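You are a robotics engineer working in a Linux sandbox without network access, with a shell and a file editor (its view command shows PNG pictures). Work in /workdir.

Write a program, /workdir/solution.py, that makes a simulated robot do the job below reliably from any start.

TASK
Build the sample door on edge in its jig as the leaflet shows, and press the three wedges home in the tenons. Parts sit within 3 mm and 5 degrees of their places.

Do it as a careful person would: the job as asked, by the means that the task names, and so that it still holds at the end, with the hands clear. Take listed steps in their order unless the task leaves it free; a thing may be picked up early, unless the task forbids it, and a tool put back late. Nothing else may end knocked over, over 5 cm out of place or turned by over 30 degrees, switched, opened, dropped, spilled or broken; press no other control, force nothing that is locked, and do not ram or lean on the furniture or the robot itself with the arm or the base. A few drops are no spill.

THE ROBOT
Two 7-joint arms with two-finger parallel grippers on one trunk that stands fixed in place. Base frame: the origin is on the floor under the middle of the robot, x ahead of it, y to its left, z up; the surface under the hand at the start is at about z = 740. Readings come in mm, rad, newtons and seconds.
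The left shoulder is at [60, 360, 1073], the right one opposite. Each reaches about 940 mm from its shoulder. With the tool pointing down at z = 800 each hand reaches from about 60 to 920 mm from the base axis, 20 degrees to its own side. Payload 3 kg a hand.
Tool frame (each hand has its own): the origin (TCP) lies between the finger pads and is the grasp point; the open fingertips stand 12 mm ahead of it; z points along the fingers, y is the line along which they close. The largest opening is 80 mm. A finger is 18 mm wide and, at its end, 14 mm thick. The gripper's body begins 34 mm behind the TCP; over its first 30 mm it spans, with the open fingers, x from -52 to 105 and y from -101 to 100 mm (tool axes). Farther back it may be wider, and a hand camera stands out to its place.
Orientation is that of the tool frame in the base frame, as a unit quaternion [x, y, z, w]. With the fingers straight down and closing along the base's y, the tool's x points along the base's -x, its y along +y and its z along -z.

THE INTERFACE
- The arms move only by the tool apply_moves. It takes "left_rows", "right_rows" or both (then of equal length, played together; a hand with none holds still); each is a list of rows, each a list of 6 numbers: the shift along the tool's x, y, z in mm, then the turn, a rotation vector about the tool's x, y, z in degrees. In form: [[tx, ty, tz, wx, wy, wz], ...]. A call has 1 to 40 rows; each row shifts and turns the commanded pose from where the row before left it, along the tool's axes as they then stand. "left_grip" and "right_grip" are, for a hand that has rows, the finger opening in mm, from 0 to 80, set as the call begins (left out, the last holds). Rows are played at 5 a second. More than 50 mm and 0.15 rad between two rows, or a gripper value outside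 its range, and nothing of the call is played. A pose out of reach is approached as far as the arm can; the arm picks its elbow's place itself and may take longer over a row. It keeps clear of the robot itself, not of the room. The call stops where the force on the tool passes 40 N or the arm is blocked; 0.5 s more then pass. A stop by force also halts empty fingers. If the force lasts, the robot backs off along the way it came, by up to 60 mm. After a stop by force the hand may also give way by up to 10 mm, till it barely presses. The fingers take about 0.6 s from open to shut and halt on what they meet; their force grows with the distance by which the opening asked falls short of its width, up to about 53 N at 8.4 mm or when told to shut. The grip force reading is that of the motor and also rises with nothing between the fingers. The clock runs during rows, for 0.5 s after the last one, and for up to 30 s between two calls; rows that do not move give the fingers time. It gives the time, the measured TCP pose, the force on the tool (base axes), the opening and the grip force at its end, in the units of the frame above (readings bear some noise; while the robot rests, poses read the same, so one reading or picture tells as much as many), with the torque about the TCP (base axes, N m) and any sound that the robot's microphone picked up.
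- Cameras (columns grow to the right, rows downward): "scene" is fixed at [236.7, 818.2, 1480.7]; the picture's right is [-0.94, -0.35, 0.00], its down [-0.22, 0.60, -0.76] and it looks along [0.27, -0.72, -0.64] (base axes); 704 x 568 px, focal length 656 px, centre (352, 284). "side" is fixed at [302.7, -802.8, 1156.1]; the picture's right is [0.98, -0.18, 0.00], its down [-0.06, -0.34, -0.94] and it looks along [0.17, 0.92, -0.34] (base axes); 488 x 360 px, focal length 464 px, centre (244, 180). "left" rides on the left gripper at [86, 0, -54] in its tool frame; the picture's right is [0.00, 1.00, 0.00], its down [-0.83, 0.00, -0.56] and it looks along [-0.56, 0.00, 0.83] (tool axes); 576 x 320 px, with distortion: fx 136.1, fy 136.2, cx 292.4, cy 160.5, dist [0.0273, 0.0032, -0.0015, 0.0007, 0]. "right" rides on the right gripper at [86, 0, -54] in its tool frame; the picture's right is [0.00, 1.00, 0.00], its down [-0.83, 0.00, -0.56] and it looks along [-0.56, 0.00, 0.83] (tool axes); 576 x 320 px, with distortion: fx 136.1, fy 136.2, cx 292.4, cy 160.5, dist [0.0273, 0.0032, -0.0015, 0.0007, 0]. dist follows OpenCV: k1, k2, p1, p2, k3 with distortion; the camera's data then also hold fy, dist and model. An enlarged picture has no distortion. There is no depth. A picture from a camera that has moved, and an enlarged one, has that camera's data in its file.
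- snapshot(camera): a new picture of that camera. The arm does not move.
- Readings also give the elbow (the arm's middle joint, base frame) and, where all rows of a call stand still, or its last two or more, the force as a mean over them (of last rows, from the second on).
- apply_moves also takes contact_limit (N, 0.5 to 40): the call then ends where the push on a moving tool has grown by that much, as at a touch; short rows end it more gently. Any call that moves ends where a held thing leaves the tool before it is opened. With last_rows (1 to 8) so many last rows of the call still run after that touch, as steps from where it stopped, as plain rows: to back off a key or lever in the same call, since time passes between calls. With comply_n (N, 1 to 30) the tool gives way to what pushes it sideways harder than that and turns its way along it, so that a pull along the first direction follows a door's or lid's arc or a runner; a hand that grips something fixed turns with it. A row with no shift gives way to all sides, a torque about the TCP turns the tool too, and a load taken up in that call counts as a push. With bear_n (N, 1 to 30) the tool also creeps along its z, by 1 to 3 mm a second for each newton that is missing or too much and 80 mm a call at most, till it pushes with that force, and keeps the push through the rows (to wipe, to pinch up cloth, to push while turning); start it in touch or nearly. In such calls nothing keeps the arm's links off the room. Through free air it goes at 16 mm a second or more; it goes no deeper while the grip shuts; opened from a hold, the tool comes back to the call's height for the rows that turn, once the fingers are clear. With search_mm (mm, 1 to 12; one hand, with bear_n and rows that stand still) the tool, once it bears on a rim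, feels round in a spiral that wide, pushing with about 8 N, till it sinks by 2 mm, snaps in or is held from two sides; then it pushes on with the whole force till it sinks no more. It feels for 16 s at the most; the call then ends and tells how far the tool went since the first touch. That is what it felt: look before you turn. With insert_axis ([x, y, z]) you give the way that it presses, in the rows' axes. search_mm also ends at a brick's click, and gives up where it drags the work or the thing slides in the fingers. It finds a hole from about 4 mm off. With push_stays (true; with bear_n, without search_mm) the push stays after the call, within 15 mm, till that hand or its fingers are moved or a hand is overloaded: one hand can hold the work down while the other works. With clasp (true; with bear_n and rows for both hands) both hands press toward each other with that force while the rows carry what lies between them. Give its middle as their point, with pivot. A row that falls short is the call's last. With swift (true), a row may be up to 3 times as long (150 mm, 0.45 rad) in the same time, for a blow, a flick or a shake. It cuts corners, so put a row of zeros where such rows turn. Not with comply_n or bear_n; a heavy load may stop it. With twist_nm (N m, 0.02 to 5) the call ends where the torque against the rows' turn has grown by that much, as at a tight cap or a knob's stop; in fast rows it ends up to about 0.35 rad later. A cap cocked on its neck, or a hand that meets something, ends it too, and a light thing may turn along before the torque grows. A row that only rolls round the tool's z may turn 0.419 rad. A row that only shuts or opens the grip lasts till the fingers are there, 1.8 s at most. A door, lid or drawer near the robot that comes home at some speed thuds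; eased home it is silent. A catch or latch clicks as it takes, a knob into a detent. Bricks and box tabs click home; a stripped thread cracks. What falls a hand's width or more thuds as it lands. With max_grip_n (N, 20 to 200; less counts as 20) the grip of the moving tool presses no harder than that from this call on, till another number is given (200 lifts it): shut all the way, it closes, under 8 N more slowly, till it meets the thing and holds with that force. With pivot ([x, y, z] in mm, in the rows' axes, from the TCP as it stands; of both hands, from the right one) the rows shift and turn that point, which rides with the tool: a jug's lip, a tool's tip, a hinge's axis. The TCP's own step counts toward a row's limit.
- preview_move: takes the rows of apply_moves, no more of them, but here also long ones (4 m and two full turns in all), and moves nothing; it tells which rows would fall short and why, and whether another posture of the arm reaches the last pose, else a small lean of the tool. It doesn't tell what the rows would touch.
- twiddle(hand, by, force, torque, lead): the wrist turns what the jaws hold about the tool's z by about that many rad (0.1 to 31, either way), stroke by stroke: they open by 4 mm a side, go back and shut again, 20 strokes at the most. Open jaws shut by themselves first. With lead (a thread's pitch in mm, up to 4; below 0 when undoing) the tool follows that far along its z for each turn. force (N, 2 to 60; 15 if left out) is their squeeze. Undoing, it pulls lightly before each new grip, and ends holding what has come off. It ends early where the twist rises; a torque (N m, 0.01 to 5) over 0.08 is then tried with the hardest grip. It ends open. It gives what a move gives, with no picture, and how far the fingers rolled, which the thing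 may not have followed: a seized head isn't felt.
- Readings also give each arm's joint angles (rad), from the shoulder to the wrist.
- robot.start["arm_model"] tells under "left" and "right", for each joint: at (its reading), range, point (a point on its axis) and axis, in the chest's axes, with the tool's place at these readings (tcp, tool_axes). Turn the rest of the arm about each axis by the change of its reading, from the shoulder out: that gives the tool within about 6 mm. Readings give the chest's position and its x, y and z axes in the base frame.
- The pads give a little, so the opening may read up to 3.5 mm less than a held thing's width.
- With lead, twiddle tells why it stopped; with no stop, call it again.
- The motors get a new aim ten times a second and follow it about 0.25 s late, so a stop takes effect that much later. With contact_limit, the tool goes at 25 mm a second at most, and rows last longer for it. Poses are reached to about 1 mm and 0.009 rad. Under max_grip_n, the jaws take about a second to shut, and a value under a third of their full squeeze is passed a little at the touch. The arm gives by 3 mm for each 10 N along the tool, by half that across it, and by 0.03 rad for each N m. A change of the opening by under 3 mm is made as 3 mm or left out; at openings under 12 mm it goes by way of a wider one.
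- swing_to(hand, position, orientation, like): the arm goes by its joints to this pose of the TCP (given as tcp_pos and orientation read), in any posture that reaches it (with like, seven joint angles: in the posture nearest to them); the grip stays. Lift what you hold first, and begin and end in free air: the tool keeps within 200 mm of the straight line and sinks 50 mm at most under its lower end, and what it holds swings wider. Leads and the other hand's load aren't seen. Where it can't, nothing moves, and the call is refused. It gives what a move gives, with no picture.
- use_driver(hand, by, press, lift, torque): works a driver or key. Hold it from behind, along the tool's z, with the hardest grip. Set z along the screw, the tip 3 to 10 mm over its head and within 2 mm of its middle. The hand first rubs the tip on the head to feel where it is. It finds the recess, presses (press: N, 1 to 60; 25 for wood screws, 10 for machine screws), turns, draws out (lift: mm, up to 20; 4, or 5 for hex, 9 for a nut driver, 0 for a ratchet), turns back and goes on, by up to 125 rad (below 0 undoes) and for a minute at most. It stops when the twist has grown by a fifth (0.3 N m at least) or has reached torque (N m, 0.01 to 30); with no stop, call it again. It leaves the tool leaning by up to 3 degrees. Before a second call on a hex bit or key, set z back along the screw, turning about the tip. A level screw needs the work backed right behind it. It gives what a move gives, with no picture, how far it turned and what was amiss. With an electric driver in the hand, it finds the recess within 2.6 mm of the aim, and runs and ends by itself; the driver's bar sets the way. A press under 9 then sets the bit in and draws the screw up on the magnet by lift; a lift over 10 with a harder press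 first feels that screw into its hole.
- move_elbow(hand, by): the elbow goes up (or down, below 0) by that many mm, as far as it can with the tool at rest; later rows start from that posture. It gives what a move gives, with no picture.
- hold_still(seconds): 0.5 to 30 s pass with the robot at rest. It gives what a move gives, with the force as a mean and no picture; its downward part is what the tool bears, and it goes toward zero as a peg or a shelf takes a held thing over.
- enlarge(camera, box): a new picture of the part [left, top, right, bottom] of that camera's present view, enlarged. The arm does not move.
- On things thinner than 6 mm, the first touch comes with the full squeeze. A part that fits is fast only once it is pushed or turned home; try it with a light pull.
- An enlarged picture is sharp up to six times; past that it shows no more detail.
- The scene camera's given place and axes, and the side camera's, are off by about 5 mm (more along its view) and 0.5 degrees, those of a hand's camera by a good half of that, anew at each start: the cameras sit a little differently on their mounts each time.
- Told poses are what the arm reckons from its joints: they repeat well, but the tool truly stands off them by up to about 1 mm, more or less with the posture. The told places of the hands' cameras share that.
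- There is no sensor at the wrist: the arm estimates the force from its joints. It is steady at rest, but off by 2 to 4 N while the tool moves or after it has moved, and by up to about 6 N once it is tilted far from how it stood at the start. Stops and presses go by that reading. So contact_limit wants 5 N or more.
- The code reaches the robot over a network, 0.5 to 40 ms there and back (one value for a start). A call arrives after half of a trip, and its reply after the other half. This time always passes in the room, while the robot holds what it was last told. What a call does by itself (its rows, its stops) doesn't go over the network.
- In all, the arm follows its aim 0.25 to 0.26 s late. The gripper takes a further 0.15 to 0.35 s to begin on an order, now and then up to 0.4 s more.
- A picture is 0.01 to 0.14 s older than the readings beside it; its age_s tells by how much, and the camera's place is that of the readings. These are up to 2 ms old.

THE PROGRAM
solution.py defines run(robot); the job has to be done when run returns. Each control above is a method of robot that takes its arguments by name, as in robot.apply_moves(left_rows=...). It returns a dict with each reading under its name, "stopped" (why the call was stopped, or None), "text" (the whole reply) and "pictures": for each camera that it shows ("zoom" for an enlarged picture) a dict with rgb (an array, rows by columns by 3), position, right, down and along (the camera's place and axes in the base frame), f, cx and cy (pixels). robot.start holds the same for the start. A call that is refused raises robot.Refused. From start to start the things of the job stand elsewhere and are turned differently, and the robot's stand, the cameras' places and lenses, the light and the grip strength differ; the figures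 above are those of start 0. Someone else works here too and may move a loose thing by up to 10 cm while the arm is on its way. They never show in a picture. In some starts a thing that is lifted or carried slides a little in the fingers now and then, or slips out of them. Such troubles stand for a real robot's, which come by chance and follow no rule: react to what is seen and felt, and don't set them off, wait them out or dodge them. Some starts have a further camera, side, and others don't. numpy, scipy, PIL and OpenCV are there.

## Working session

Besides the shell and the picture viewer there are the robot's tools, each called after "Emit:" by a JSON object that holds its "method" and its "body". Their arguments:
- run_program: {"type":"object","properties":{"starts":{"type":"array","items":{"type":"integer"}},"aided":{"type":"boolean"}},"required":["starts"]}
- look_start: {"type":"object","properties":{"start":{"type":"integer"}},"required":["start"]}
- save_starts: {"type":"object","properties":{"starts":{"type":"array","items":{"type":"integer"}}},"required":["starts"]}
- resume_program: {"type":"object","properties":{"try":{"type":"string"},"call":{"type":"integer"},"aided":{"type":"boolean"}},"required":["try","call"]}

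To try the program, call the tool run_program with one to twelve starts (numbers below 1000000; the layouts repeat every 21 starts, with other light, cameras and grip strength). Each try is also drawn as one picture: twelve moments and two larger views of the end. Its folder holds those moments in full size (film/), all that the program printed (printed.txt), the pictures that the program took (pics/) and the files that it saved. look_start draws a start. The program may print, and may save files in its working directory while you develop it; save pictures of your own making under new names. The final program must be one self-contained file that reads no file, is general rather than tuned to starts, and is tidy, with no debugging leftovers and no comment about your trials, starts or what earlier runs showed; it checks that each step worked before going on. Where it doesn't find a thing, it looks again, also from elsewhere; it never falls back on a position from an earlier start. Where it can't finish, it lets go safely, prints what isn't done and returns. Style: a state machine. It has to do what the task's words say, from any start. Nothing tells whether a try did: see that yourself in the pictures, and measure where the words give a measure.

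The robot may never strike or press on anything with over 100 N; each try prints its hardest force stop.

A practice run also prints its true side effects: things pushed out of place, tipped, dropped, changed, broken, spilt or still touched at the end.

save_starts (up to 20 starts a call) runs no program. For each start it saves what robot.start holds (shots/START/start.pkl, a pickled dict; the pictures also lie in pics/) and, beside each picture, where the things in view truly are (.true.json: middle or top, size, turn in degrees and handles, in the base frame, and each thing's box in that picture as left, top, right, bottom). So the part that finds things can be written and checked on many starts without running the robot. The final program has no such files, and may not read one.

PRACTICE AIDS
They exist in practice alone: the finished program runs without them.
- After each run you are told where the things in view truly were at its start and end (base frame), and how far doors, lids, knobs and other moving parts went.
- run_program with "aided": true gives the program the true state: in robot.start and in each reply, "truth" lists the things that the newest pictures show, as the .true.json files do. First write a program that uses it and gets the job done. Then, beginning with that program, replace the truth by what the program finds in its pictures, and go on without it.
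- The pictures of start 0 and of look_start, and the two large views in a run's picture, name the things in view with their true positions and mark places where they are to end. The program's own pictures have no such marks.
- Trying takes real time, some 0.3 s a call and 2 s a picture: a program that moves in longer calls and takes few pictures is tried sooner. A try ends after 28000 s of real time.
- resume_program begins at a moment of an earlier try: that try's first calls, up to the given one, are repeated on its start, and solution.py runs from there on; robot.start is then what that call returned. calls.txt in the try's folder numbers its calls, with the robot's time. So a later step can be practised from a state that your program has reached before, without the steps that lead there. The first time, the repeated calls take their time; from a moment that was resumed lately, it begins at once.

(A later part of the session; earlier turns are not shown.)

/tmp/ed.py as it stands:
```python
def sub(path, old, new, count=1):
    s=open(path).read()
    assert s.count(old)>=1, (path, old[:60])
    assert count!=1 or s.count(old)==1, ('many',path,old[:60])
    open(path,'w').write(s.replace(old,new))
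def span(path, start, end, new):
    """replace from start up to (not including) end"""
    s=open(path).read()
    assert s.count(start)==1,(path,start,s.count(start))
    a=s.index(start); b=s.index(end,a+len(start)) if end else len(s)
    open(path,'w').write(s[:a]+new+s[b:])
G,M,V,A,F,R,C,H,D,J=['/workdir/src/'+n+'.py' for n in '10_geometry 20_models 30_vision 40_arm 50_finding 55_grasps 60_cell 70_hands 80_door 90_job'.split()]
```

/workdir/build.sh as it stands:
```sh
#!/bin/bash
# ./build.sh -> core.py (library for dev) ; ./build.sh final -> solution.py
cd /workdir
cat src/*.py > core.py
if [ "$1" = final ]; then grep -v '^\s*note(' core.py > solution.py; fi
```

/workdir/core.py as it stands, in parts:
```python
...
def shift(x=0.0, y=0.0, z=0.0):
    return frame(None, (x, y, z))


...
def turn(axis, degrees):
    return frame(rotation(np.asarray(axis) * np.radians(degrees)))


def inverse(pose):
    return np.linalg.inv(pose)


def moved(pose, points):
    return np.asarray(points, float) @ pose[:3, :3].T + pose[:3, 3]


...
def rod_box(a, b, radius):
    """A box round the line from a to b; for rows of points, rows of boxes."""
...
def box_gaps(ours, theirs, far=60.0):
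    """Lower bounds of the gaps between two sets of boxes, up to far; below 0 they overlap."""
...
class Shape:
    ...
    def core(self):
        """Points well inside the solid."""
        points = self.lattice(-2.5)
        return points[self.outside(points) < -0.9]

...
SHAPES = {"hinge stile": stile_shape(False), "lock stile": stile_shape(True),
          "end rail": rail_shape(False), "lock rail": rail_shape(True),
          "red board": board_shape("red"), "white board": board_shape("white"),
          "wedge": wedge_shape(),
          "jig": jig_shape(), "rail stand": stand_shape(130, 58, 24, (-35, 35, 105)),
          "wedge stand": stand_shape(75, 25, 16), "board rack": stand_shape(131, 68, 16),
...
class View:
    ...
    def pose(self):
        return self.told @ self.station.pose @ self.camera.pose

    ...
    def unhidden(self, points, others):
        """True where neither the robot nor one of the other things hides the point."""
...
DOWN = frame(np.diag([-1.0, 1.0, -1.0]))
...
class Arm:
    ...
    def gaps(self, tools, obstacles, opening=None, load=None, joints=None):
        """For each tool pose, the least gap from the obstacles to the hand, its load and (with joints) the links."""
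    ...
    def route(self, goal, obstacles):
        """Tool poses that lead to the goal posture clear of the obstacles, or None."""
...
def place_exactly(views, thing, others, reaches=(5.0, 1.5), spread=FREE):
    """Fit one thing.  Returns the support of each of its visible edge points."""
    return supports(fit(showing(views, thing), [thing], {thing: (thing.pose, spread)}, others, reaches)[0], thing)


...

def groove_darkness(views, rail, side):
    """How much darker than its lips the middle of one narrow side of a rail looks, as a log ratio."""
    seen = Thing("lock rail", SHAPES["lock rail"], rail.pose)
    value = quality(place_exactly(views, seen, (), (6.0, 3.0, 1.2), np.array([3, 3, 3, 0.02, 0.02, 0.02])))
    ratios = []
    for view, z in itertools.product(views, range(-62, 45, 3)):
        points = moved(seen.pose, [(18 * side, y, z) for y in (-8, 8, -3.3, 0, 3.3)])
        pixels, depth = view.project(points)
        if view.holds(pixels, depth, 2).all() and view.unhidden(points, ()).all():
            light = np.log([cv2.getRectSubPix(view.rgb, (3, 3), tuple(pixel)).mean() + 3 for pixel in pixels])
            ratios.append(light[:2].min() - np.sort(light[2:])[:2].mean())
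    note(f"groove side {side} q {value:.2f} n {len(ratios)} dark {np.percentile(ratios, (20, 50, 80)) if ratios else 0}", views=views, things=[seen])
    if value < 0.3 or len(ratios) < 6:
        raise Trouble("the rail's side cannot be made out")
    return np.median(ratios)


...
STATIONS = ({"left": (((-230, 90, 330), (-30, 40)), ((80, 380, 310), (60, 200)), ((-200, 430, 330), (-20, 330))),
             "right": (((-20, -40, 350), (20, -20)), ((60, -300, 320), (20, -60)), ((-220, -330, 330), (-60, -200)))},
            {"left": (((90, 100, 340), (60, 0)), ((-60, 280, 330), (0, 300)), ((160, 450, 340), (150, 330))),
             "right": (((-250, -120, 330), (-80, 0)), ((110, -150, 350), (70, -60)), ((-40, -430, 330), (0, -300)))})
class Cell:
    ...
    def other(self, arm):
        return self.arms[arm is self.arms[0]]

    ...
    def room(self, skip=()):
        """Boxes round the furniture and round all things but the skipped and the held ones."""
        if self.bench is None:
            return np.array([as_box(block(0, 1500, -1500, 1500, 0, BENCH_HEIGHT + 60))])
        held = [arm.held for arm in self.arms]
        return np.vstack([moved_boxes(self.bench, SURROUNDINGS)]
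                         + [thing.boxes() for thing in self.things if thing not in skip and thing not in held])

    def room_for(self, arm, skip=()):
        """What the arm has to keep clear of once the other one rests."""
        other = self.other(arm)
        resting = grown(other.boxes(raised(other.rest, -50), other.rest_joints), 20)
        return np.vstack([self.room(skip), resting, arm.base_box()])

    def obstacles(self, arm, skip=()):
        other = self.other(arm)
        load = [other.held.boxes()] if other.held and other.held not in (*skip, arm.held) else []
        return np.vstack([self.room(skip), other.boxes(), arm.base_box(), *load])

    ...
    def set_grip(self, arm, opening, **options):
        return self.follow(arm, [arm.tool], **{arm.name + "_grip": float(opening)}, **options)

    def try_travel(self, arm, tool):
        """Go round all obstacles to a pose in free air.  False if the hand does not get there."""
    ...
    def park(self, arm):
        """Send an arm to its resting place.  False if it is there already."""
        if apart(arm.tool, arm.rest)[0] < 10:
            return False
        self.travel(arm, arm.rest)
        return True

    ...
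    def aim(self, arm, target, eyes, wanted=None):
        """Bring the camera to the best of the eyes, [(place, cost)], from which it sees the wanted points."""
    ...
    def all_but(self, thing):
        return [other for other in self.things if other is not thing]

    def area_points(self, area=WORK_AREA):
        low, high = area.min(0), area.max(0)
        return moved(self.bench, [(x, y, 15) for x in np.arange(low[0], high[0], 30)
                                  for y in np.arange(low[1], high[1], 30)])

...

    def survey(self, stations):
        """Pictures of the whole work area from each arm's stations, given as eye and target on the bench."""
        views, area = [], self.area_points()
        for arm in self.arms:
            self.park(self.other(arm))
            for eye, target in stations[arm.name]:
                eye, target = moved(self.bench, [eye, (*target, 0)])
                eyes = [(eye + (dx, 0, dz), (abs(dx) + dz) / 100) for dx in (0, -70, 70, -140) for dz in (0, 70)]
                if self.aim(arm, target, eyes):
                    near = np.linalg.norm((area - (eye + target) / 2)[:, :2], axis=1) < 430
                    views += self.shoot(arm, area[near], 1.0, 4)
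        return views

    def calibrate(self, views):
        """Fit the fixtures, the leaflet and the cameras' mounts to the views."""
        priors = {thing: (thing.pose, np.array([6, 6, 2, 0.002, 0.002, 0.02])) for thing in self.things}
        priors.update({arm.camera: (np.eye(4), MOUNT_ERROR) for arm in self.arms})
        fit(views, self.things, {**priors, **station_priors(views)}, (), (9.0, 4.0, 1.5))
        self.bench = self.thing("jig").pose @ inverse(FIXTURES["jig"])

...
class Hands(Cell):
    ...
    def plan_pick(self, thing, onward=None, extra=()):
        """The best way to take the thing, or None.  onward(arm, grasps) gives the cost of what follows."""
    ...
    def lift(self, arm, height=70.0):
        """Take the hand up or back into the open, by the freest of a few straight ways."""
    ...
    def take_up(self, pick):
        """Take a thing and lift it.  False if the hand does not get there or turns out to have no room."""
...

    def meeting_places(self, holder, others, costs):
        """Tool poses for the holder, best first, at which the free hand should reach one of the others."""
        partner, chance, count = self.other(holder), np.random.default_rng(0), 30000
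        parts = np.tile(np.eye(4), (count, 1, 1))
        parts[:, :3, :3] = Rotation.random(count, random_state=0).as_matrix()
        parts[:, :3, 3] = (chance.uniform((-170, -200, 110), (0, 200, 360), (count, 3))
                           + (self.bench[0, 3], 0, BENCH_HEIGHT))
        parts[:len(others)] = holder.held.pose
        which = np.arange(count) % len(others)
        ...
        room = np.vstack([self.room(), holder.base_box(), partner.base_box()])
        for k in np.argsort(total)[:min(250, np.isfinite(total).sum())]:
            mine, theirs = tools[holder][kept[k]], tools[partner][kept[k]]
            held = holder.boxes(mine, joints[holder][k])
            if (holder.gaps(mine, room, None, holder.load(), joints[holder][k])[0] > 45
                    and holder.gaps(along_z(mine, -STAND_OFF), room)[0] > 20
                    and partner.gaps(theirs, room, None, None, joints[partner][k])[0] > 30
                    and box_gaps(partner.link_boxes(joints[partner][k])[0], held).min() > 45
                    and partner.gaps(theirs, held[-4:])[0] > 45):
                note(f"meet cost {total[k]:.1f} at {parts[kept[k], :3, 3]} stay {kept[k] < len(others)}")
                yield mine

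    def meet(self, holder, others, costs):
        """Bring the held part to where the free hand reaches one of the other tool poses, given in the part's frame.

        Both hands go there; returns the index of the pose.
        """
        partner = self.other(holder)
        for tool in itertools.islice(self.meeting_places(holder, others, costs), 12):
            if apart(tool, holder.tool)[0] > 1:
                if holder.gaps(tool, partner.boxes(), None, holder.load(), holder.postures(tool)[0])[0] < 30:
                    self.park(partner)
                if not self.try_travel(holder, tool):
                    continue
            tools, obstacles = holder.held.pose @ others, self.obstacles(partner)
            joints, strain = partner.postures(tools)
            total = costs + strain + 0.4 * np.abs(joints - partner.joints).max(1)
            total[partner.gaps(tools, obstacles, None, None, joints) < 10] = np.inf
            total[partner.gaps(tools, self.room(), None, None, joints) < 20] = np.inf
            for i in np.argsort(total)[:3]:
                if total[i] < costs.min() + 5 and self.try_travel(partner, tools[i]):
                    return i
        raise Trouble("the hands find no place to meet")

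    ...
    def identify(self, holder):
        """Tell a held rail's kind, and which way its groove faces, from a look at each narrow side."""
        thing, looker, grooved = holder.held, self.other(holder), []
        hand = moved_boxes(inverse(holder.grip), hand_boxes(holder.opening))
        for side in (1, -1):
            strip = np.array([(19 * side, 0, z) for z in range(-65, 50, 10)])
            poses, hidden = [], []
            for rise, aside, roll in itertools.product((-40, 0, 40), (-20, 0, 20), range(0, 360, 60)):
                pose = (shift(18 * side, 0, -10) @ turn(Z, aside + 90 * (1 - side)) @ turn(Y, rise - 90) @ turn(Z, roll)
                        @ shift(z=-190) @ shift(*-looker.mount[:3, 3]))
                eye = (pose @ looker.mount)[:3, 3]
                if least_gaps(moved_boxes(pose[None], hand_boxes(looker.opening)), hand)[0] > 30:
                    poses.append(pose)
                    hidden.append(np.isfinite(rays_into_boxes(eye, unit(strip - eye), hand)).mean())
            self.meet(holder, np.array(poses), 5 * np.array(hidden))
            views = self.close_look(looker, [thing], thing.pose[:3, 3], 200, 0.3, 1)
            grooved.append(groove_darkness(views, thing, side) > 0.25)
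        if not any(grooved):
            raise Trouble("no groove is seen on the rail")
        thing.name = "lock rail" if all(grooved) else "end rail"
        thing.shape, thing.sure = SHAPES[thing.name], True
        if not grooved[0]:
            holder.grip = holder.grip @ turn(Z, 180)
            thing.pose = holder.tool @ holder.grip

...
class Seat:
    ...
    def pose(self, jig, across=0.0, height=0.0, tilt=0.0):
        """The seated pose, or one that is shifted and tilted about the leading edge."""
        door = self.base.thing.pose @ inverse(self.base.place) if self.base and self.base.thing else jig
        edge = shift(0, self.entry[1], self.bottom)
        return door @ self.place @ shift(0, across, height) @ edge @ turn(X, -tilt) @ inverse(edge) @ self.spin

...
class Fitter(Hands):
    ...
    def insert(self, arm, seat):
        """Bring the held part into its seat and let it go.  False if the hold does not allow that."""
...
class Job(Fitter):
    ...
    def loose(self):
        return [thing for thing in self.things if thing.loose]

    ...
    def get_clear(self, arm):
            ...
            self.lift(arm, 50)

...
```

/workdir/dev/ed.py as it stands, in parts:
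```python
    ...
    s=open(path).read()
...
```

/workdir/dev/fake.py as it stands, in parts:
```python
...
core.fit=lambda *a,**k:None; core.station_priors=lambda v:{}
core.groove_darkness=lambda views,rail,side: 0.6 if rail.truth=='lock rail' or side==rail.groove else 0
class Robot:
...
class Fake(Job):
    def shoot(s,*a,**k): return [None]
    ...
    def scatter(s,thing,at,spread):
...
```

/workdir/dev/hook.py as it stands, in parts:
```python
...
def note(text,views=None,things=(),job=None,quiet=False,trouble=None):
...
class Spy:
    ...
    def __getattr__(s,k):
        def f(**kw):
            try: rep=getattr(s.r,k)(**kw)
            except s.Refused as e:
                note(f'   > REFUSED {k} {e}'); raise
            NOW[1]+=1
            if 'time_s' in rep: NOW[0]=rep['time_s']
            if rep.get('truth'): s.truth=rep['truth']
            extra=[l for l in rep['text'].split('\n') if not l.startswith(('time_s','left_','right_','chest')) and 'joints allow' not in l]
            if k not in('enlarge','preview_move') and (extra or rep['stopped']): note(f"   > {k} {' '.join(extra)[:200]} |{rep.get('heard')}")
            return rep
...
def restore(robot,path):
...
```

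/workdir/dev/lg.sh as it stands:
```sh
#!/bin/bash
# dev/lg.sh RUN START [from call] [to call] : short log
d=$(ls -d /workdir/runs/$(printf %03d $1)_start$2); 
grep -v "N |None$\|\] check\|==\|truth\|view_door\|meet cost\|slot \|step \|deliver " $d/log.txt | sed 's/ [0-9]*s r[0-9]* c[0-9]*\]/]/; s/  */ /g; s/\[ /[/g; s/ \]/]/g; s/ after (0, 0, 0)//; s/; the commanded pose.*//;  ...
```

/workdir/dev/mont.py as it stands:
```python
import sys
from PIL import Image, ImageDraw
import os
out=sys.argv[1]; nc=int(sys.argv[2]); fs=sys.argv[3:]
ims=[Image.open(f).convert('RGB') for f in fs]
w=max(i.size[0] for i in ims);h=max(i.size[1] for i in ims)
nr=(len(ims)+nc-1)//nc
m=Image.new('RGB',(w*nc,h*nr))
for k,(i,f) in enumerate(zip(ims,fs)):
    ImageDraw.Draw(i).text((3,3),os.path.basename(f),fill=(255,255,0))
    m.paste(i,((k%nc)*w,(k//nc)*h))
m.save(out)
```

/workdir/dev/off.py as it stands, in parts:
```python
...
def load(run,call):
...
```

View /tmp/a.png

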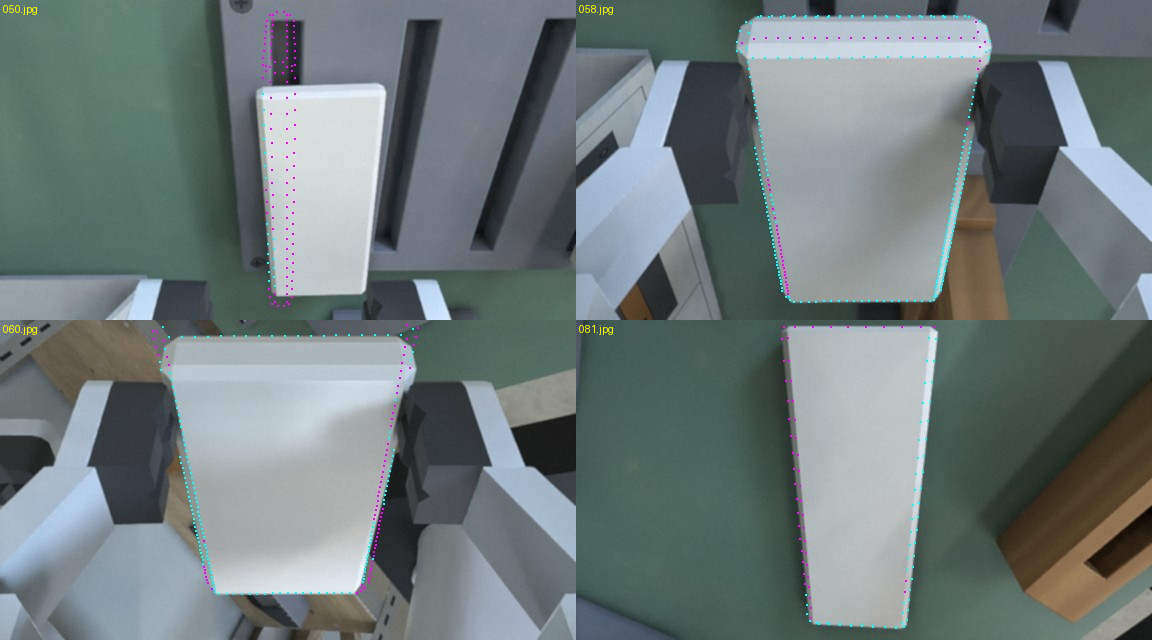

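```bash
cd /workdir
python3 dev/mont.py /tmp/a.png 2 runs/032_start30/ov/{026,027}.jpg; cat runs/02[3-9]*/log.txt runs/03*/log.txt | grep "groove side" | sed 's/.*groove side//; s/#.*//; s/ \+/ /g' | awk '{print $3,$5,$7,$8,$9,$10}' | tr -d '[]' | sort -k4 -n | tr '\n' ';'
```

```text
0.54 29 -0.07 -0.02 0.03 ;0.60 29 -0.06 -0.02 0. ;0.38 31 -0.19 -0.01 0.75 ;0.50 27 -0.03 -0.01 0.01 ;0.47 26 -0.06 0.01 0.07 ;0.46 36 -0.04 0.02 0.08 ;0.48 36 -0.03 0.02 0.07 ;0.50 36 -0.03 0.03 0.06 ;0.55 36 -0.02 0.03 0.05 ;0.56 36 -0.02 0.03 0.08 ;0.57 28 -0.03 0.04 0.08 ;0.47 24 0.03 0.06 0.08 ;0.47 30 0.04 0.06 0.08 ;0.60 28 -0.01 0.06 0.08 ;0.63 27 0.02 0.07 0.09 ;0.50 36 0.07 0.08 0.09 ;0.53 31 0.06 0.08 0.1 ;0.56 36 0.07 0.08 0.1 ;0.51 36 0.07 0.09 0.1 ;0.54 36 0.07 0.09 0.1 ;0.58 36 0.07 0.09 0.1 ;0.60 31 0.07 0.09 0.1 ;0.82 36 0.28 0.37 0.46 ;0.69 36 0.5 0.53 0.55 ;0.72 36 0.54 0.56 0.6 ;0.64 36 0.57 0.59 0.65 ;0.82 31 0.59 0.61 0.63 ;0.74 29 0.58 0.66 0.97 ;0.71 24 0.66 0.68 0.71 ;0.79 36 0.66 0.68 0.69 ;0.75 36 0.65 0.7 0.73 ;0.71 28 0.66 0.71 0.86 ;0.75 24 0.68 0.71 0.87 ;0.78 36 0.7 0.71 0.73 ;0.64 36 0.69 0.73 0.77 ;0.83 29 0.65 0.73 0.86 ;0.77 36 0.71 0.74 0.78 ;0.63 27 0.71 0.76 0.83 ;0.72 36 0.71 0.76 0.79 ;0.68 30 0.71 0.77 0.98 ;0.80 35 0.75 0.77 0.87 ;0.79 31 0.75 0.82 0.85 ;0.78 36 0.81 0.83 0.85 ;0.78 29 0.77 0.84 0.91 ;0.66 30 0.77 0.85 0.96 ;0.72 36 0.82 0.85 0.88 ;0.74 29 0.79 0.9 0.95 ;0.76 36 0.81 0.91 0.96 ;0.79 29 0.87 0.91 0.93 ;0.78 29 0.85 0.92 0.97 ;0.66 31 0.89 0.93 1.01 ;0.63 15 0.61 0.94 1.12 ;0.71 26 0.78 0.94 1.05 ;0.72 36 0.88 0.97 1.02 ;0.65 31 0.95 0.98 1.04 ;0.76 36 0.92 0.98 1.03 ;0.75 36 0.95 1.01 1.08 ;0.83 36 0.99 1.02 1.05 ;0.79 23 1.01 1.05 1.12 ;0.59 32 1.03 1.08 1.13 ;0.78 18 1. 1.08 1.19 ;0.76 26 1. 1.13 1.19 ;0.79 34 1. 1.13 1.21 ;0.71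 18 0.85 1.27 1.51 ;
```

View /tmp/a.png

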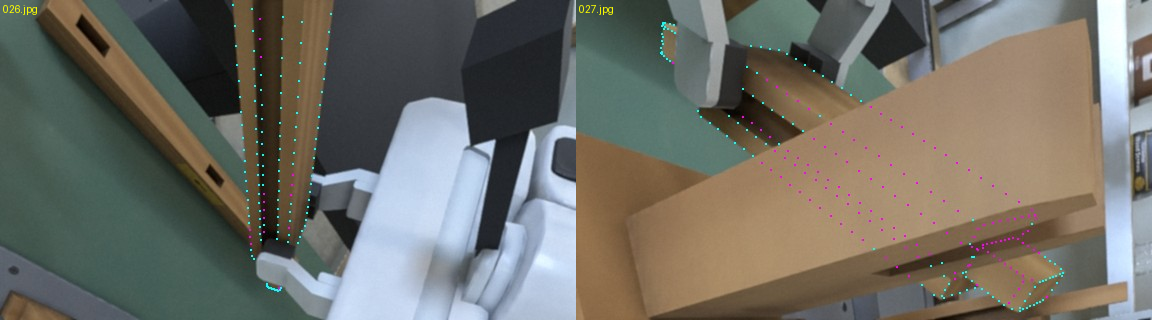

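```bash
cd /workdir && sed -i "s/if k not in('enlarge','preview_move') and (extra or rep\['stopped'\])/extra=[l for l in extra if not l.startswith('stops so far')]\n            if k not in('enlarge','preview_move') and (extra or rep['stopped'])/" dev/hook.py; grep -v "check \|== \|meet cost\|truth\|stops so far: 1, the hardest at 46 N |None" runs/032_start30/log.txt | sed 's/ [0-9]*s r[0-9]* c[0-9]*\]/]/; s/  */ /g' | awk '{n=substr($1,2)+0; if(n>=1015)print}' | cut -c1-200 | uniq | head -14; sed -n '931,936p' runs/032_start30/calls.txt; tail -3 runs/032_start30/quiet.txt | cut -c1-200; echo; dev/lg.sh 32 31 | grep -v "seen \|line_up\|entered\|lowered\|as much as\|leaflet\|found lock\|missing \[\]" | awk '/INJECT/{p=1} p' | grep "INJECT\|TROUBLE\|found\|confirm red\|pass_on\|confirm wedge" | cut -c1-130 | head -48
```

```text
[1016] pass_on q 0.30 moved [6. 0.9] #ov/091
[1018] grip white board q 0.58 opening 41.8 change [-3.62 0.84 2.14 0.04 -0.12 0.02] #ov/092
[1018] deliver white board right options [inf 2.5 4.5]
[1022] pass_on q 0.13 moved [10.6 1. ] #ov/093
[1024] grip white board q 0.63 opening 41.8 change [ 0.6 -0.57 -0.95 -0.02 1.73 -0.29] #ov/094
[1031] > apply_moves stops so far: 1, the hardest at 46 N stopped in row 4 (right hand): the force on the tool changed by as much as was asked; the commanded pose now lies on the row's line, as far al
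[1033] no way for right
[1033] TROUBLE the right hand does not get to its next place
[1033] no way for right
[1033] TROUBLE the right hand does not get to its next place
[1033] no way for right
[1033] TROUBLE the right hand does not get to its next place
[1033] no way for right
[1033] TROUBLE the right hand does not get to its next place
931 1258.8 s enlarge
932 1261.7 s apply_moves
933 1263.0 s apply_moves
934 1264.2 s apply_moves
935 1265.3 s apply_moves
936 1272.2 s apply_moves
1025 travel left left 1.9 0.4 joints [-0.39 -1.    0.02  2.72  0.02  1.43 -0.38] planned [-0.17 -1.02 -0.14  2.72 -0.12  1.43 -0.22]
1028 travel right left 0.7 0.5 joints [ 0.72  1.15  0.74  1.21 -0.93  2.4  -3.01] planned [ 0.91  1.02  0.4   1.25 -0.74  2.27 -3.14]
1029 elbow right up 25 joints [ 0.87  1.04  0.47  1.24 -0.77  2.29 -3.12] planned [ 0.91  1.02  0.4   1.25 -0.74  2.27 -3.14]

[317] INJECT drop red board at [492.2 -376.04 846.34]
[319] TROUBLE the red board has left the fingers
[359] confirm red board q 0.08 moved [2.3 0.9] #047
[359] TROUBLE the red board is not where it was
[399] confirm red board q 0.82 moved [1.8 0.4] #048
[409] pass_on q 0.72 moved [3. 0.8] #050
[485] confirm red board q 0.81 moved [2.4 0.2] #065
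[509] confirm red board q 0.09 moved [1.9 0.5] #070
[509] TROUBLE the red board is not where it was
[544] confirm red board q 0.10 moved [1. 0.3] #071
[544] TROUBLE the red board is not where it was
[583] confirm red board q 0.10 moved [0.6 0.7] #072
[583] TROUBLE the red board is not where it was
[620] confirm red board q 0.11 moved [1.7 0.7] #073
[620] TROUBLE the red board is not where it was
[658] confirm red board q 0.10 moved [1.4 0.5] #074
[658] TROUBLE the red board is not where it was
[697] confirm red board q 0.28 moved [0.9 2.2] #075
[756] confirm wedge q 0.78 moved [1.5 0.2] #087
[779] confirm wedge q 0.68 moved [1.1 0.1] #092
[785] INJECT drop wedge at [519.97 -158.85 1006.82]
[787] TROUBLE the wedge has left the fingers
[824] found wedge 0.17 [226.45 -390.88 753.85] [0.59 -0.72 -0.36]
[859] found wedge 0.48 [550.54 -98.27 750.66] [0.97 0.06 -0.21]
[864] confirm wedge q 0.78 moved [1.4 0.1] #094
[885] TROUBLE the wedge cannot be grasped
[917] found wedge 0.18 [229.36 -235.31 749.94] [-0.64 -0.15 0.75]
[953] found wedge 0.48 [550.5 -98.25 750.96] [-0.97 -0.06 -0.22]
[953] TROUBLE the wedge cannot be grasped
[987] found wedge 0.39 [549.97 -98.55 750.74] [-0.97 -0.1 -0.22]
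[987] TROUBLE the wedge cannot be grasped
[1023] found wedge 0.05 [225.7 -392.68 743.91] [-0.78 0.39 0.5]
[1058] found wedge 0.42 [550.49 -98.5 751.32] [-0.97 -0.07 -0.21]
[1058] TROUBLE the wedge cannot be grasped
[1092] found wedge 0.17 [225.87 -237.22 746.24] [-0.64 -0.3 0.7]
[1126] found wedge 0.50 [550.3 -98.3 751.01] [-0.97 -0.06 -0.22]
[1126] TROUBLE the wedge cannot be grasped
[1162] found wedge 0.07 [228.15 -387.68 753.01] [0.86 -0.38 -0.34]
[1197] found wedge 0.41 [550.5 -98.52 751.05] [-0.98 -0.09 -0.2]
[1197] TROUBLE the wedge cannot be grasped
[1232] found wedge 0.14 [224.98 -236.43 745.64] [-0.8 0.26 -0.54]
[1267] found wedge 0.50 [550.37 -98.46 750.91] [-0.97 -0.06 -0.23]
[1267] TROUBLE the wedge cannot be grasped
[1301] found wedge 0.14 [223.68 -396.34 744.33] [0.77 -0.51 -0.38]
[1338] found wedge 0.39 [550.66 -98.39 751.04] [0.98 0.06 -0.21]
[1338] TROUBLE the wedge cannot be grasped
[1374] found wedge 0.37 [493.34 -613.42 759.71] [0.09 -0.36 0.93]
[1377] confirm wedge q 0.02 moved [0.7 0.3] #099
```

View /workdir/runs/032_start30/film.png

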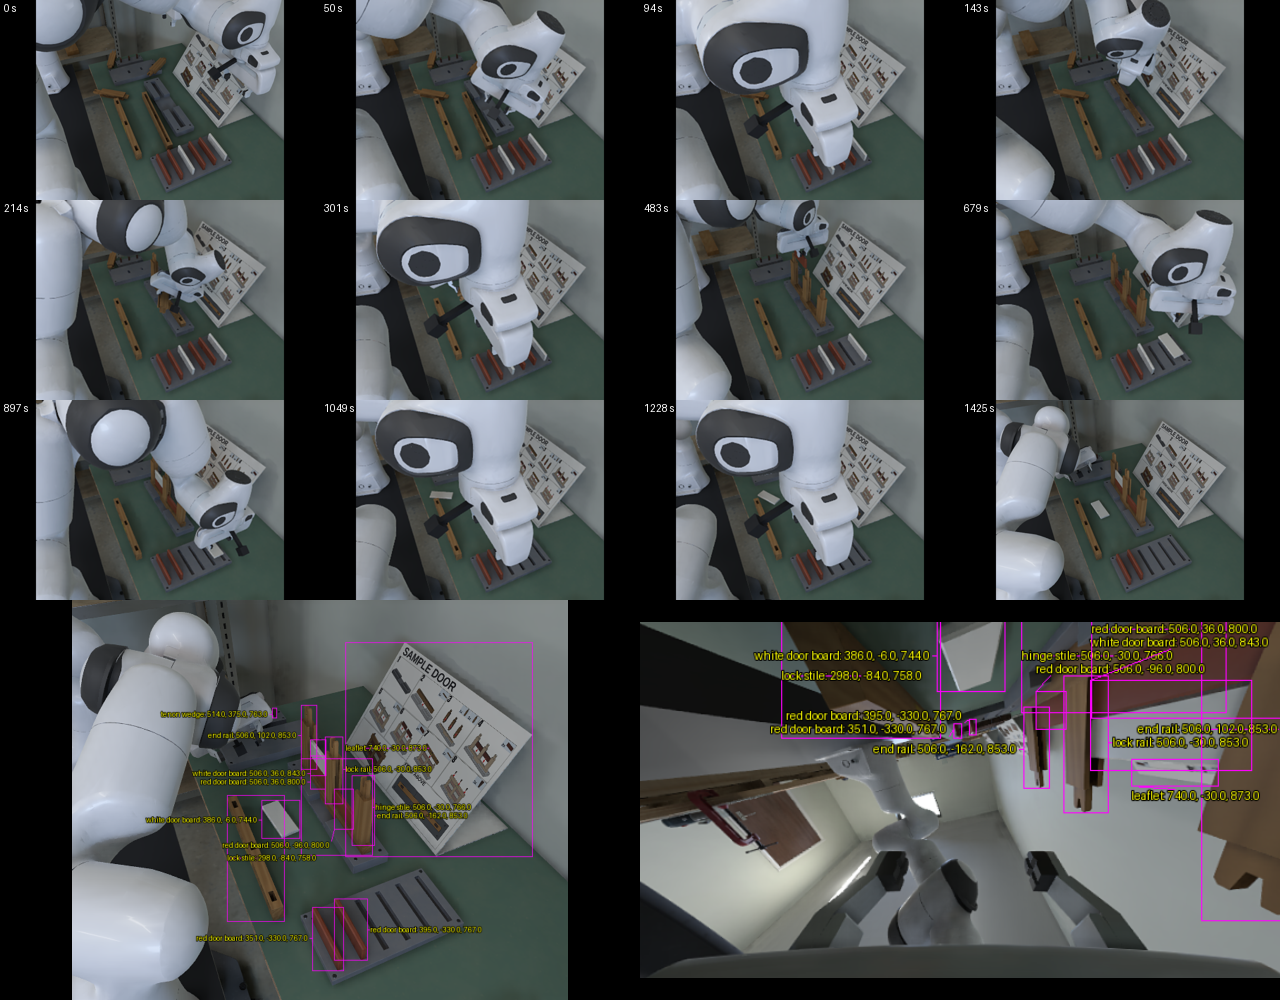

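```bash
cd /workdir && cat > /tmp/t.py <<'F'
import sys; sys.path.insert(0,'/workdir/dev')
from off import *
j=pickle.load(open('runs/032_start30/st/1033.pkl','rb'))
for t in j.things: t.shape=SHAPES[t.name]
for a in j.arms:
    print(a.name,a.tool[:3,3],a.tool[:3,2],a.tool[:3,0],a.joints,a.opening)
    ob=j.obstacles(a); print(' gap',a.gaps(a.tool,ob,None,None,a.joints),'room only',a.gaps(a.tool,j.room(),None,None,a.joints), 'route',a.route(a.rest_joints[0],ob) is not None, 'route w/o other',a.route(a.rest_joints[0],j.room_for(a)) is not None)
print(j.arms[0].low,j.arms[0].high)
F
OMP_NUM_THREADS=1 python3 /tmp/t.py; grep -n "^\[102[4-9]\|^\[103[0-3]" runs/032_start30/log.txt | cut -c1-150 | head; sed -n '1024,1036p' runs/032_start30/calls.txt | tr '\n' ';'; tail -5 runs/032_start30/quiet.txt | cut -c1-150; python3 dev/mont.py /tmp/a.png 2 runs/032_start31/ov/{047,070,075,094}.jpg runs/032_start30/ov/{059,063}.jpg
```

```text
left [ 300.4  450.2 1130.1] [ 0.  0. -1.] [-1.  0. -0.] [-0.39 -1.01  0.02  2.73  0.02  1.42 -0.38] 31.1
 gap [59.51] room only [60.] route True route w/o other True
right [343.3 105.3 882.9] [ 0.06 -0.97 -0.22] [ 0.25  0.23 -0.94] [ 0.98  1.16  0.45  1.   -0.79  2.38 -3.17] 79.9
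 gap [25.58] room only [25.58] route False route w/o other False
[-2.86 -1.73 -2.86  0.1  -2.86 -0.58 -3.65] [2.86 1.73 2.86 3.04 2.86 3.12 2.08]
686:[1024 1398s r1820 c307] grip white board q 0.63 opening 41.8 change [ 0.6  -0.57 -0.95 -0.02  1.73 -0.29] #ov/094
687:[1024 1398s r1820 c307] == deliver
688:[1024 1398s r1820 c307] == put_aside
689:[1025 1405s r1828 c308]    > apply_moves stops so far: 1, the hardest at 46 N |None
690:[1026 1406s r1829 c308]    > apply_moves stops so far: 1, the hardest at 46 N |None
691:[1027 1414s r1839 c308]    > apply_moves stops so far: 1, the hardest at 46 N |None
692:[1028 1419s r1845 c308]    > apply_moves stops so far: 1, the hardest at 46 N |None
693:[1029 1420s r1846 c308]    > move_elbow stops so far: 1, the hardest at 46 N |None
694:[1030 1421s r1848 c308]    > apply_moves stops so far: 1, the hardest at 46 N |None
695:[1031 1423s r1850 c308]    > apply_moves stops so far: 1, the hardest at 46 N stopped in row 4 (right hand): the force on the tool changed by as m
1024 1398.2 s enlarge;1025 1405.1 s apply_moves;1026 1405.8 s apply_moves;1027 1414.5 s apply_moves;1028 1419.0 s apply_moves;1029 1420.2 s move_elbow;1030 1421.1 s apply_moves;1031 1422.7 s apply_moves;1032 1423.8 s apply_moves;1033 1425.3 s apply_moves;1013 travel left left 0.5 0.7 joints [ 0.06  0.21  0.11  2.27  0.8   1.5  -1.19] planned [ 0.07  0.21  0.1   2.27  0.8   1.51 -1.19]
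1020 travel left left 0.7 0.3 joints [ 0.06  0.23  0.11  2.25  0.79  1.5  -1.18] planned [ 0.07  0.23  0.1   2.25  0.8   1.5  -1.19]
1025 travel left left 1.9 0.4 joints [-0.39 -1.    0.02  2.72  0.02  1.43 -0.38] planned [-0.17 -1.02 -0.14  2.72 -0.12  1.43 -0.22]
1028 travel right left 0.7 0.5 joints [ 0.72  1.15  0.74  1.21 -0.93  2.4  -3.01] planned [ 0.91  1.02  0.4   1.25 -0.74  2.27 -3.14]
1029 elbow right up 25 joints [ 0.87  1.04  0.47  1.24 -0.77  2.29 -3.12] planned [ 0.91  1.02  0.4   1.25 -0.74  2.27 -3.14]
```

View /tmp/a.png

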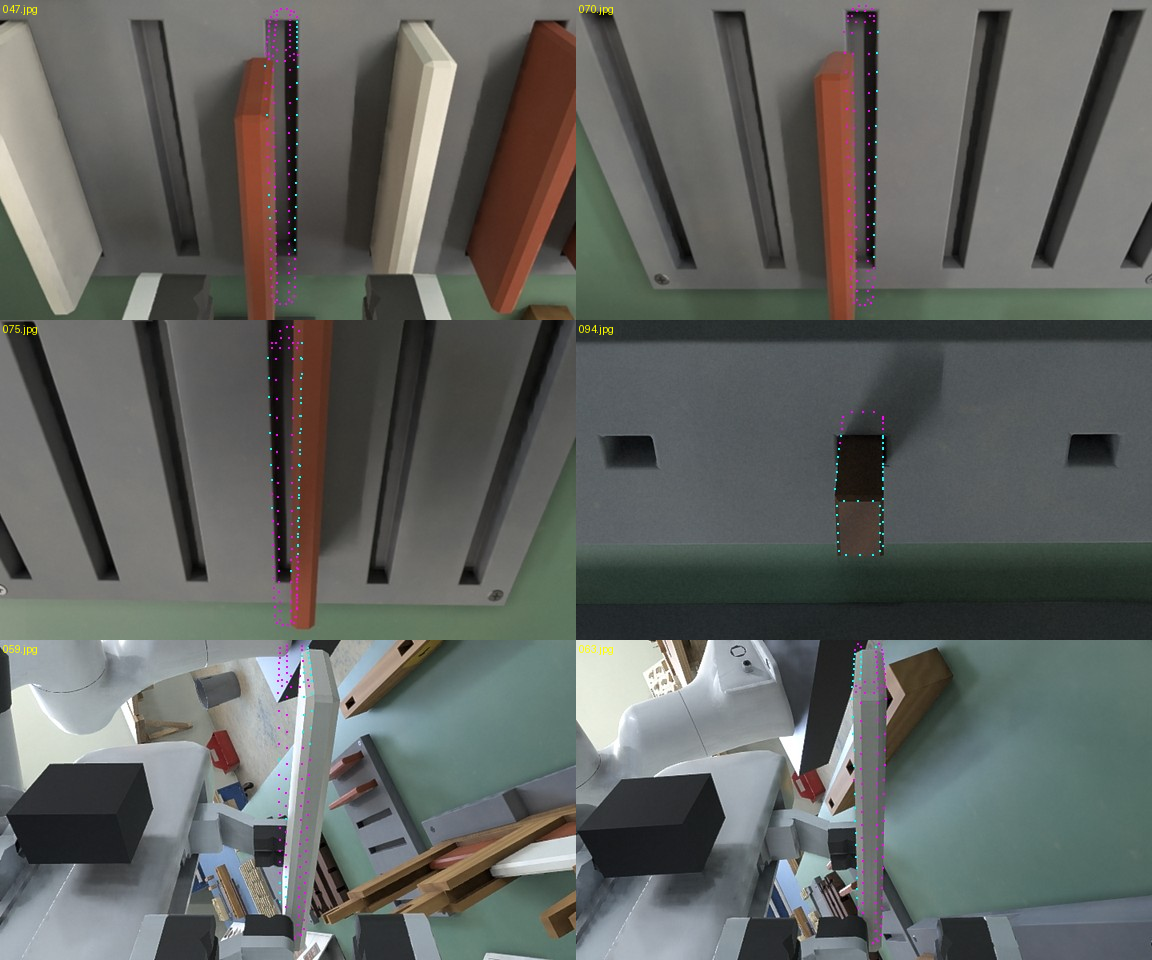

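```bash
cd /workdir && cat > /tmp/e.py <<'F'
import sys; sys.path.insert(0,'/workdir/dev')
from ed import *
# closer views round the last handled part
span(C,'''    def survey(self''','''    def calibrate(self''','''    def survey(self, stations, radius=430.0):
        """Pictures of the work area from each arm's stations, given as eye and target on the bench."""
        views, area = [], self.area_points()
        for arm in [arm for arm in self.arms if arm.name in stations]:
            self.park(self.other(arm))
            for eye, target in stations[arm.name]:
                eye, target = moved(self.bench, [eye, (*target, 0)])
                eyes = [(eye + (dx, 0, dz), (abs(dx) + dz) / 100) for dx in (0, -70, 70, -140) for dz in (0, 70)]
                if self.aim(arm, target, eyes):
                    middle = target + (eye - target) * radius / 860
                    views += self.shoot(arm, area[np.linalg.norm((area - middle)[:, :2], axis=1) < radius], radius / 430)
        return views

    def look_round(self, place):
        """Closer pictures of the bench round a place."""
        x, y, _ = moved(inverse(self.bench), place)
        eyes = [((x + dx, y + dy, 250), (x, y)) for dx, dy in ((-130, 0), (30, -120), (30, 120))]
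        return self.survey({"left" if place[1] > 0 else "right": eyes}, 180.0)

''')
# free line of sight where the hands meet
sub(H,'''    def meeting_places(self''','''    def in_sight(self, arm, tools, target):
        """True for the tool poses from which no thing in the room hides the target from the camera."""
        return box_gaps(rod_box((tools @ arm.mount)[:, :3, 3], target, 30), self.room()).min(1) > 0

    def meeting_places(self''')
sub(H,'''                    and partner.gaps(theirs, held[-4:])[0] > 45):''','''                    and partner.gaps(theirs, held[-4:])[0] > 45
                    and self.in_sight(partner, theirs[None], parts[kept[k], :3, 3])[0]):''')
sub(H,'''            total[partner.gaps(tools, self.room(), None, None, joints) < 20] = np.inf
''','''            total[partner.gaps(tools, self.room(), None, None, joints) < 20] = np.inf
            total[~self.in_sight(partner, tools, holder.held.pose[:3, 3])] = np.inf
''')
sub(H,'groove_darkness(views, thing, side) > 0.25','groove_darkness(views, thing, side, self.all_but(thing)) > 0.23')
sub(F,'def groove_darkness(views, rail, side):','def groove_darkness(views, rail, side, others):')
sub(F,'place_exactly(views, seen, (), (6.0, 3.0, 1.2), np.array([3, 3, 3, 0.02, 0.02, 0.02]))','place_exactly(views, seen, others, (6.0, 3.0, 1.2), np.array([3, 3, 3, 0.02, 0.02, 0.02]))')
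sub(F,'view.unhidden(points, ()).all()','view.unhidden(points, others).all()')
sub('/workdir/dev/fake.py','lambda views,rail,side:','lambda views,rail,side,o:')
F
python3 /tmp/e.py && ./build.sh && cat > dev/dump.sh <<'F'
#!/bin/bash
# dev/dump.sh RUNDIR CALL NAME x y : stub that pickles (job, A, B, close views)
cd /workdir; ./build.sh; cat > solution.py <<G
import sys
sys.path.insert(0,'/workdir/dev')
from hook import *
def run(robot):
    j=restore(robot,'/workdir/runs/$1/st/$(printf %04d $2).pkl')
    for a in j.arms: j.get_clear(a)
    c=j.look_round(np.array([$4,$5,750.])); a=j.survey(core.STATIONS[0]); b=j.survey(core.STATIONS[1])
    j.robot=None
    pickle.dump((j,a,b,c),open('/workdir/data/$3.pkl','wb'))
G
F
chmod +x dev/dump.sh; ls runs/032_start30/st | grep "^033\|^067"; ls runs/032_start31/st | grep "^031\|^078"; dev/dump.sh 032_start30 339 lb30a 576 -318; cat dev/tgrip.py
```

```text
0336.pkl
0336fit_in.pkl
0339.pkl
0674.pkl
0316.pkl
0316fit_in.pkl
0319.pkl
0784.pkl
0784fit_in.pkl
0787.pkl
0789.pkl
import sys; sys.path.insert(0,'/workdir/dev')
from off import *
rng=np.random.default_rng(1)
g=pickle.load(open('/workdir/data/grips.pkl','rb'))
errs=[];T=[]
for e in g:
    if len(e['pics'])>4: continue
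    bl=np.delete(moved_boxes(e['tool'],hand_boxes(e['opening']-1.5)),[11,12],0)
    st=Posed()
    views=[View(p,frame(Rotation.from_matrix(np.column_stack([p['right'],p['down'],p['along']])).as_matrix(),p['position']),e['camera'],st,bl) for p in e['pics']]
    th=Thing(e['name'],SHAPES[e['name']],e['tool']@e['grip']); th.shape.outline
    t=time.time(); v,pose=in_fingers(views,th,e['tool'],[]); t=time.time()-t
    ch=to_twist(inverse(e['tool'])@pose@inverse(e['grip']))*[1,1,1,57,57,57]
    out=f"{e['tag']:12s}{e['name']:12s} {v:.2f} {t:4.1f}s {ch.round(1)}"
    s=rng.uniform([-6,0,-6],[6,8,6]); true=inverse(e['tool'])@pose
    th.pose=e['tool']@inverse(shift(s[0],0,s[1])@turn(Y,s[2]))@true
    t=time.time(); v2,p2=in_fingers(views,th,e['tool'],[]); t=time.time()-t
    err=np.abs(moved(p2,th.shape.corners)-moved(pose,th.shape.corners)).max(); errs.append(err)
    print(out,f'| slid {s.round(0)} {v2:.2f} {t:4.1f}s err {err:.1f}')
print(np.percentile(errs,(50,75,90,100)))
```

Emit:
{"method": "resume_program", "body": {"try": "032_start30", "call": 339}}

```text
start 30: the program ran to its end; ended at 627 s after 87 calls; force stops 0; side effects: none; picture: runs/033_start30/film.png
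truly, at the start (base frame, mm): hinge stile middle [424.0, -96.0, 758.0], turned 86.0 degrees; lock stile middle [298.0, -84.0, 758.0], turned 88.0 degrees; end rail middle [294.0, 141.0, 751.0], turned -128.0 degrees; lock rail middle [381.0, 433.0, 751.0], turned 156.0 degrees; end rail middle [574.0, 229.0, 775.0], turned 127.0 degrees; red door board middle [351.0, -330.0, 767.0], turned -90.0 degrees; red door board middle [483.0, -330.0, 767.0], turned -90.0 degrees; white door board middle [439.0, -330.0, 767.0], turned -90.0 degrees; white door board middle [571.0, -330.0, 767.0], turned -90.0 degrees; red door board middle [395.0, -330.0, 767.0], turned -90.0 degrees; red door board middle [527.0, -330.0, 767.0], turned -90.0 degrees; tenon wedge middle [418.0, 375.0, 763.0], turned -90.0 degrees; tenon wedge middle [466.0, 375.0, 763.0], turned -90.0 degrees; tenon wedge middle [514.0, 375.0, 763.0], turned -90.0 degrees; leaflet middle [740.0, -30.0, 873.0], turned -90.0 degrees; mitred side middle [471.0, -583.0, 751.0], turned 0.0 degrees
truly, at the end (base frame, mm): hinge stile middle [506.0, -30.0, 766.0], turned 90.0 degrees; lock stile middle [298.0, -84.0, 758.0], turned 88.0 degrees; end rail middle [506.0, -162.0, 853.0], turned 90.0 degrees; lock rail middle [506.0, -30.0, 853.0], turned -90.0 degrees; end rail middle [506.0, 103.0, 853.0], turned -91.0 degrees; red door board middle [351.0, -330.0, 767.0], turned -90.0 degrees; red door board middle [506.0, -96.0, 800.0], turned -90.0 degrees; white door board middle [439.0, -330.0, 767.0], turned -90.0 degrees; white door board middle [558.0, -309.0, 761.0], turned -88.0 degrees; red door board middle [395.0, -330.0, 767.0], turned -90.0 degrees; red door board middle [506.0, 36.0, 800.0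], turned -90.0 degrees; tenon wedge middle [418.0, 375.0, 763.0], turned -90.0 degrees; tenon wedge middle [466.0, 375.0, 763.0], turned -90.0 degrees; tenon wedge middle [514.0, 375.0, 763.0], turned -90.0 degrees; mitred side middle [471.0, -583.0, 751.0], turned 0.0 degrees; mitred side middle [471.0, -647.0, 751.0], turned 180.0 degrees
```

```bash
cd /workdir; ls -la data/lb30a.pkl; cat > dev/scatter.sh <<'F'
#!/bin/bash
# dev/scatter.sh RUNDIR CALL NAME "[(name,(x,y,z) bench-local),..]" : drops parts, pickles (job, A, B, [close views..])
cd /workdir; ./build.sh; cat > solution.py <<G
import sys
sys.path.insert(0,'/workdir/dev')
from hook import *
from core import *
def run(robot):
    j=restore(robot,'/workdir/runs/$1/st/$(printf %04d $2).pkl')
    for a in j.arms: j.get_clear(a)
    spots=[]; rng=np.random.default_rng($2)
    for name,p in $4:
        p=moved(j.bench,p); spots.append(p)
        if name is None: continue
        th=[t for t in j.loose() if t.name==name and t.pose[2,2]>.99][-1]
        try:
            pick=j.plan_pick(th); j.take_up(pick); arm=pick.arm
            for k in range(20):
                if j.try_travel(arm,shift(*p)@turn(Z,rng.uniform(-90,90))@turn(X,rng.uniform(-25,25))@turn(Y,rng.uniform(-20,20))@DOWN): break
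            arm.held=None; j.set_grip(arm,40); j.things.remove(th)
        except Trouble as e: note(str(e))
    c=[j.look_round(p) for p in spots]; a=j.survey(core.STATIONS[0]); b=j.survey(core.STATIONS[1])
    j.robot=None
    pickle.dump((j,a,b,c),open('/workdir/data/$3.pkl','wb'))
G
F
chmod +x dev/scatter.sh; dev/scatter.sh 032_start31 319 sc31 "[(None,(-14,-296,0)),('white board',(-110,-90,90)),('white board',(150,-330,70)),('wedge',(-40,385,70)),('wedge',(-60,300,90)),('wedge',(-130,120,100))]"
```

```text
-rw-r--r-- 1 agent agent 33525720 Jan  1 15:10 data/lb30a.pkl
```

Emit:
{"method": "resume_program", "body": {"try": "032_start31", "call": 319}}

```text
start 31: the program ran to its end; ended at 806 s after 208 calls; force stops 1, the hardest at 74 N; side effects: none; picture: runs/034_start31/film.png
truly, at the start (base frame, mm): hinge stile middle [428.0, -104.0, 758.0], turned -93.0 degrees; lock stile middle [347.0, -110.0, 758.0], turned -94.0 degrees; end rail middle [358.0, 339.0, 751.0], turned 148.0 degrees; lock rail middle [699.0, 279.0, 751.0], turned -97.0 degrees; end rail middle [577.0, 36.0, 751.0], turned 176.0 degrees; red door board middle [351.0, -380.0, 767.0], turned -90.0 degrees; red door board middle [483.0, -380.0, 767.0], turned -90.0 degrees; white door board middle [439.0, -380.0, 767.0], turned -90.0 degrees; white door board middle [571.0, -380.0, 767.0], turned -90.0 degrees; red door board middle [395.0, -380.0, 767.0], turned -90.0 degrees; red door board middle [527.0, -380.0, 767.0], turned -90.0 degrees; tenon wedge middle [418.0, 325.0, 763.0], turned -90.0 degrees; tenon wedge middle [466.0, 325.0, 763.0], turned -90.0 degrees; tenon wedge middle [514.0, 325.0, 763.0], turned -90.0 degrees; leaflet middle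 [715.0, -30.0, 873.0], turned -84.0 degrees; mitred side middle [471.0, -633.0, 751.0], turned 0.0 degrees
truly, at the end (base frame, mm): hinge stile middle [506.0, -80.0, 766.0], turned -90.0 degrees; lock stile middle [347.0, -110.0, 758.0], turned -94.0 degrees; end rail middle [506.0, -212.0, 853.0], turned 90.0 degrees; lock rail middle [505.0, -70.0, 855.0], turned -90.0 degrees; end rail middle [506.0, 52.0, 853.0], turned -90.0 degrees; red door board middle [351.0, -380.0, 767.0], turned -90.0 degrees; red door board middle [491.0, -369.0, 778.0], turned -91.0 degrees; white door board middle [439.0, -380.0, 767.0], turned -90.0 degrees; white door board middle [432.0, -146.0, 744.0], turned -101.0 degrees; red door board middle [395.0, -380.0, 767.0], turned -90.0 degrees; red door board middle [506.0, -147.0, 800.0], turned -90.0 degrees; tenon wedge middle [418.0, 325.0, 763.0], turned -90.0 degrees; tenon wedge middle [394.0, 32.0, 744.0], turned -141.0 degrees; tenon wedge middle [480.0, 329.0, 760.0], turned -31.0 degrees; mitred side middle [471.0, -633.0, 751.0], turned 0.0 degrees
```

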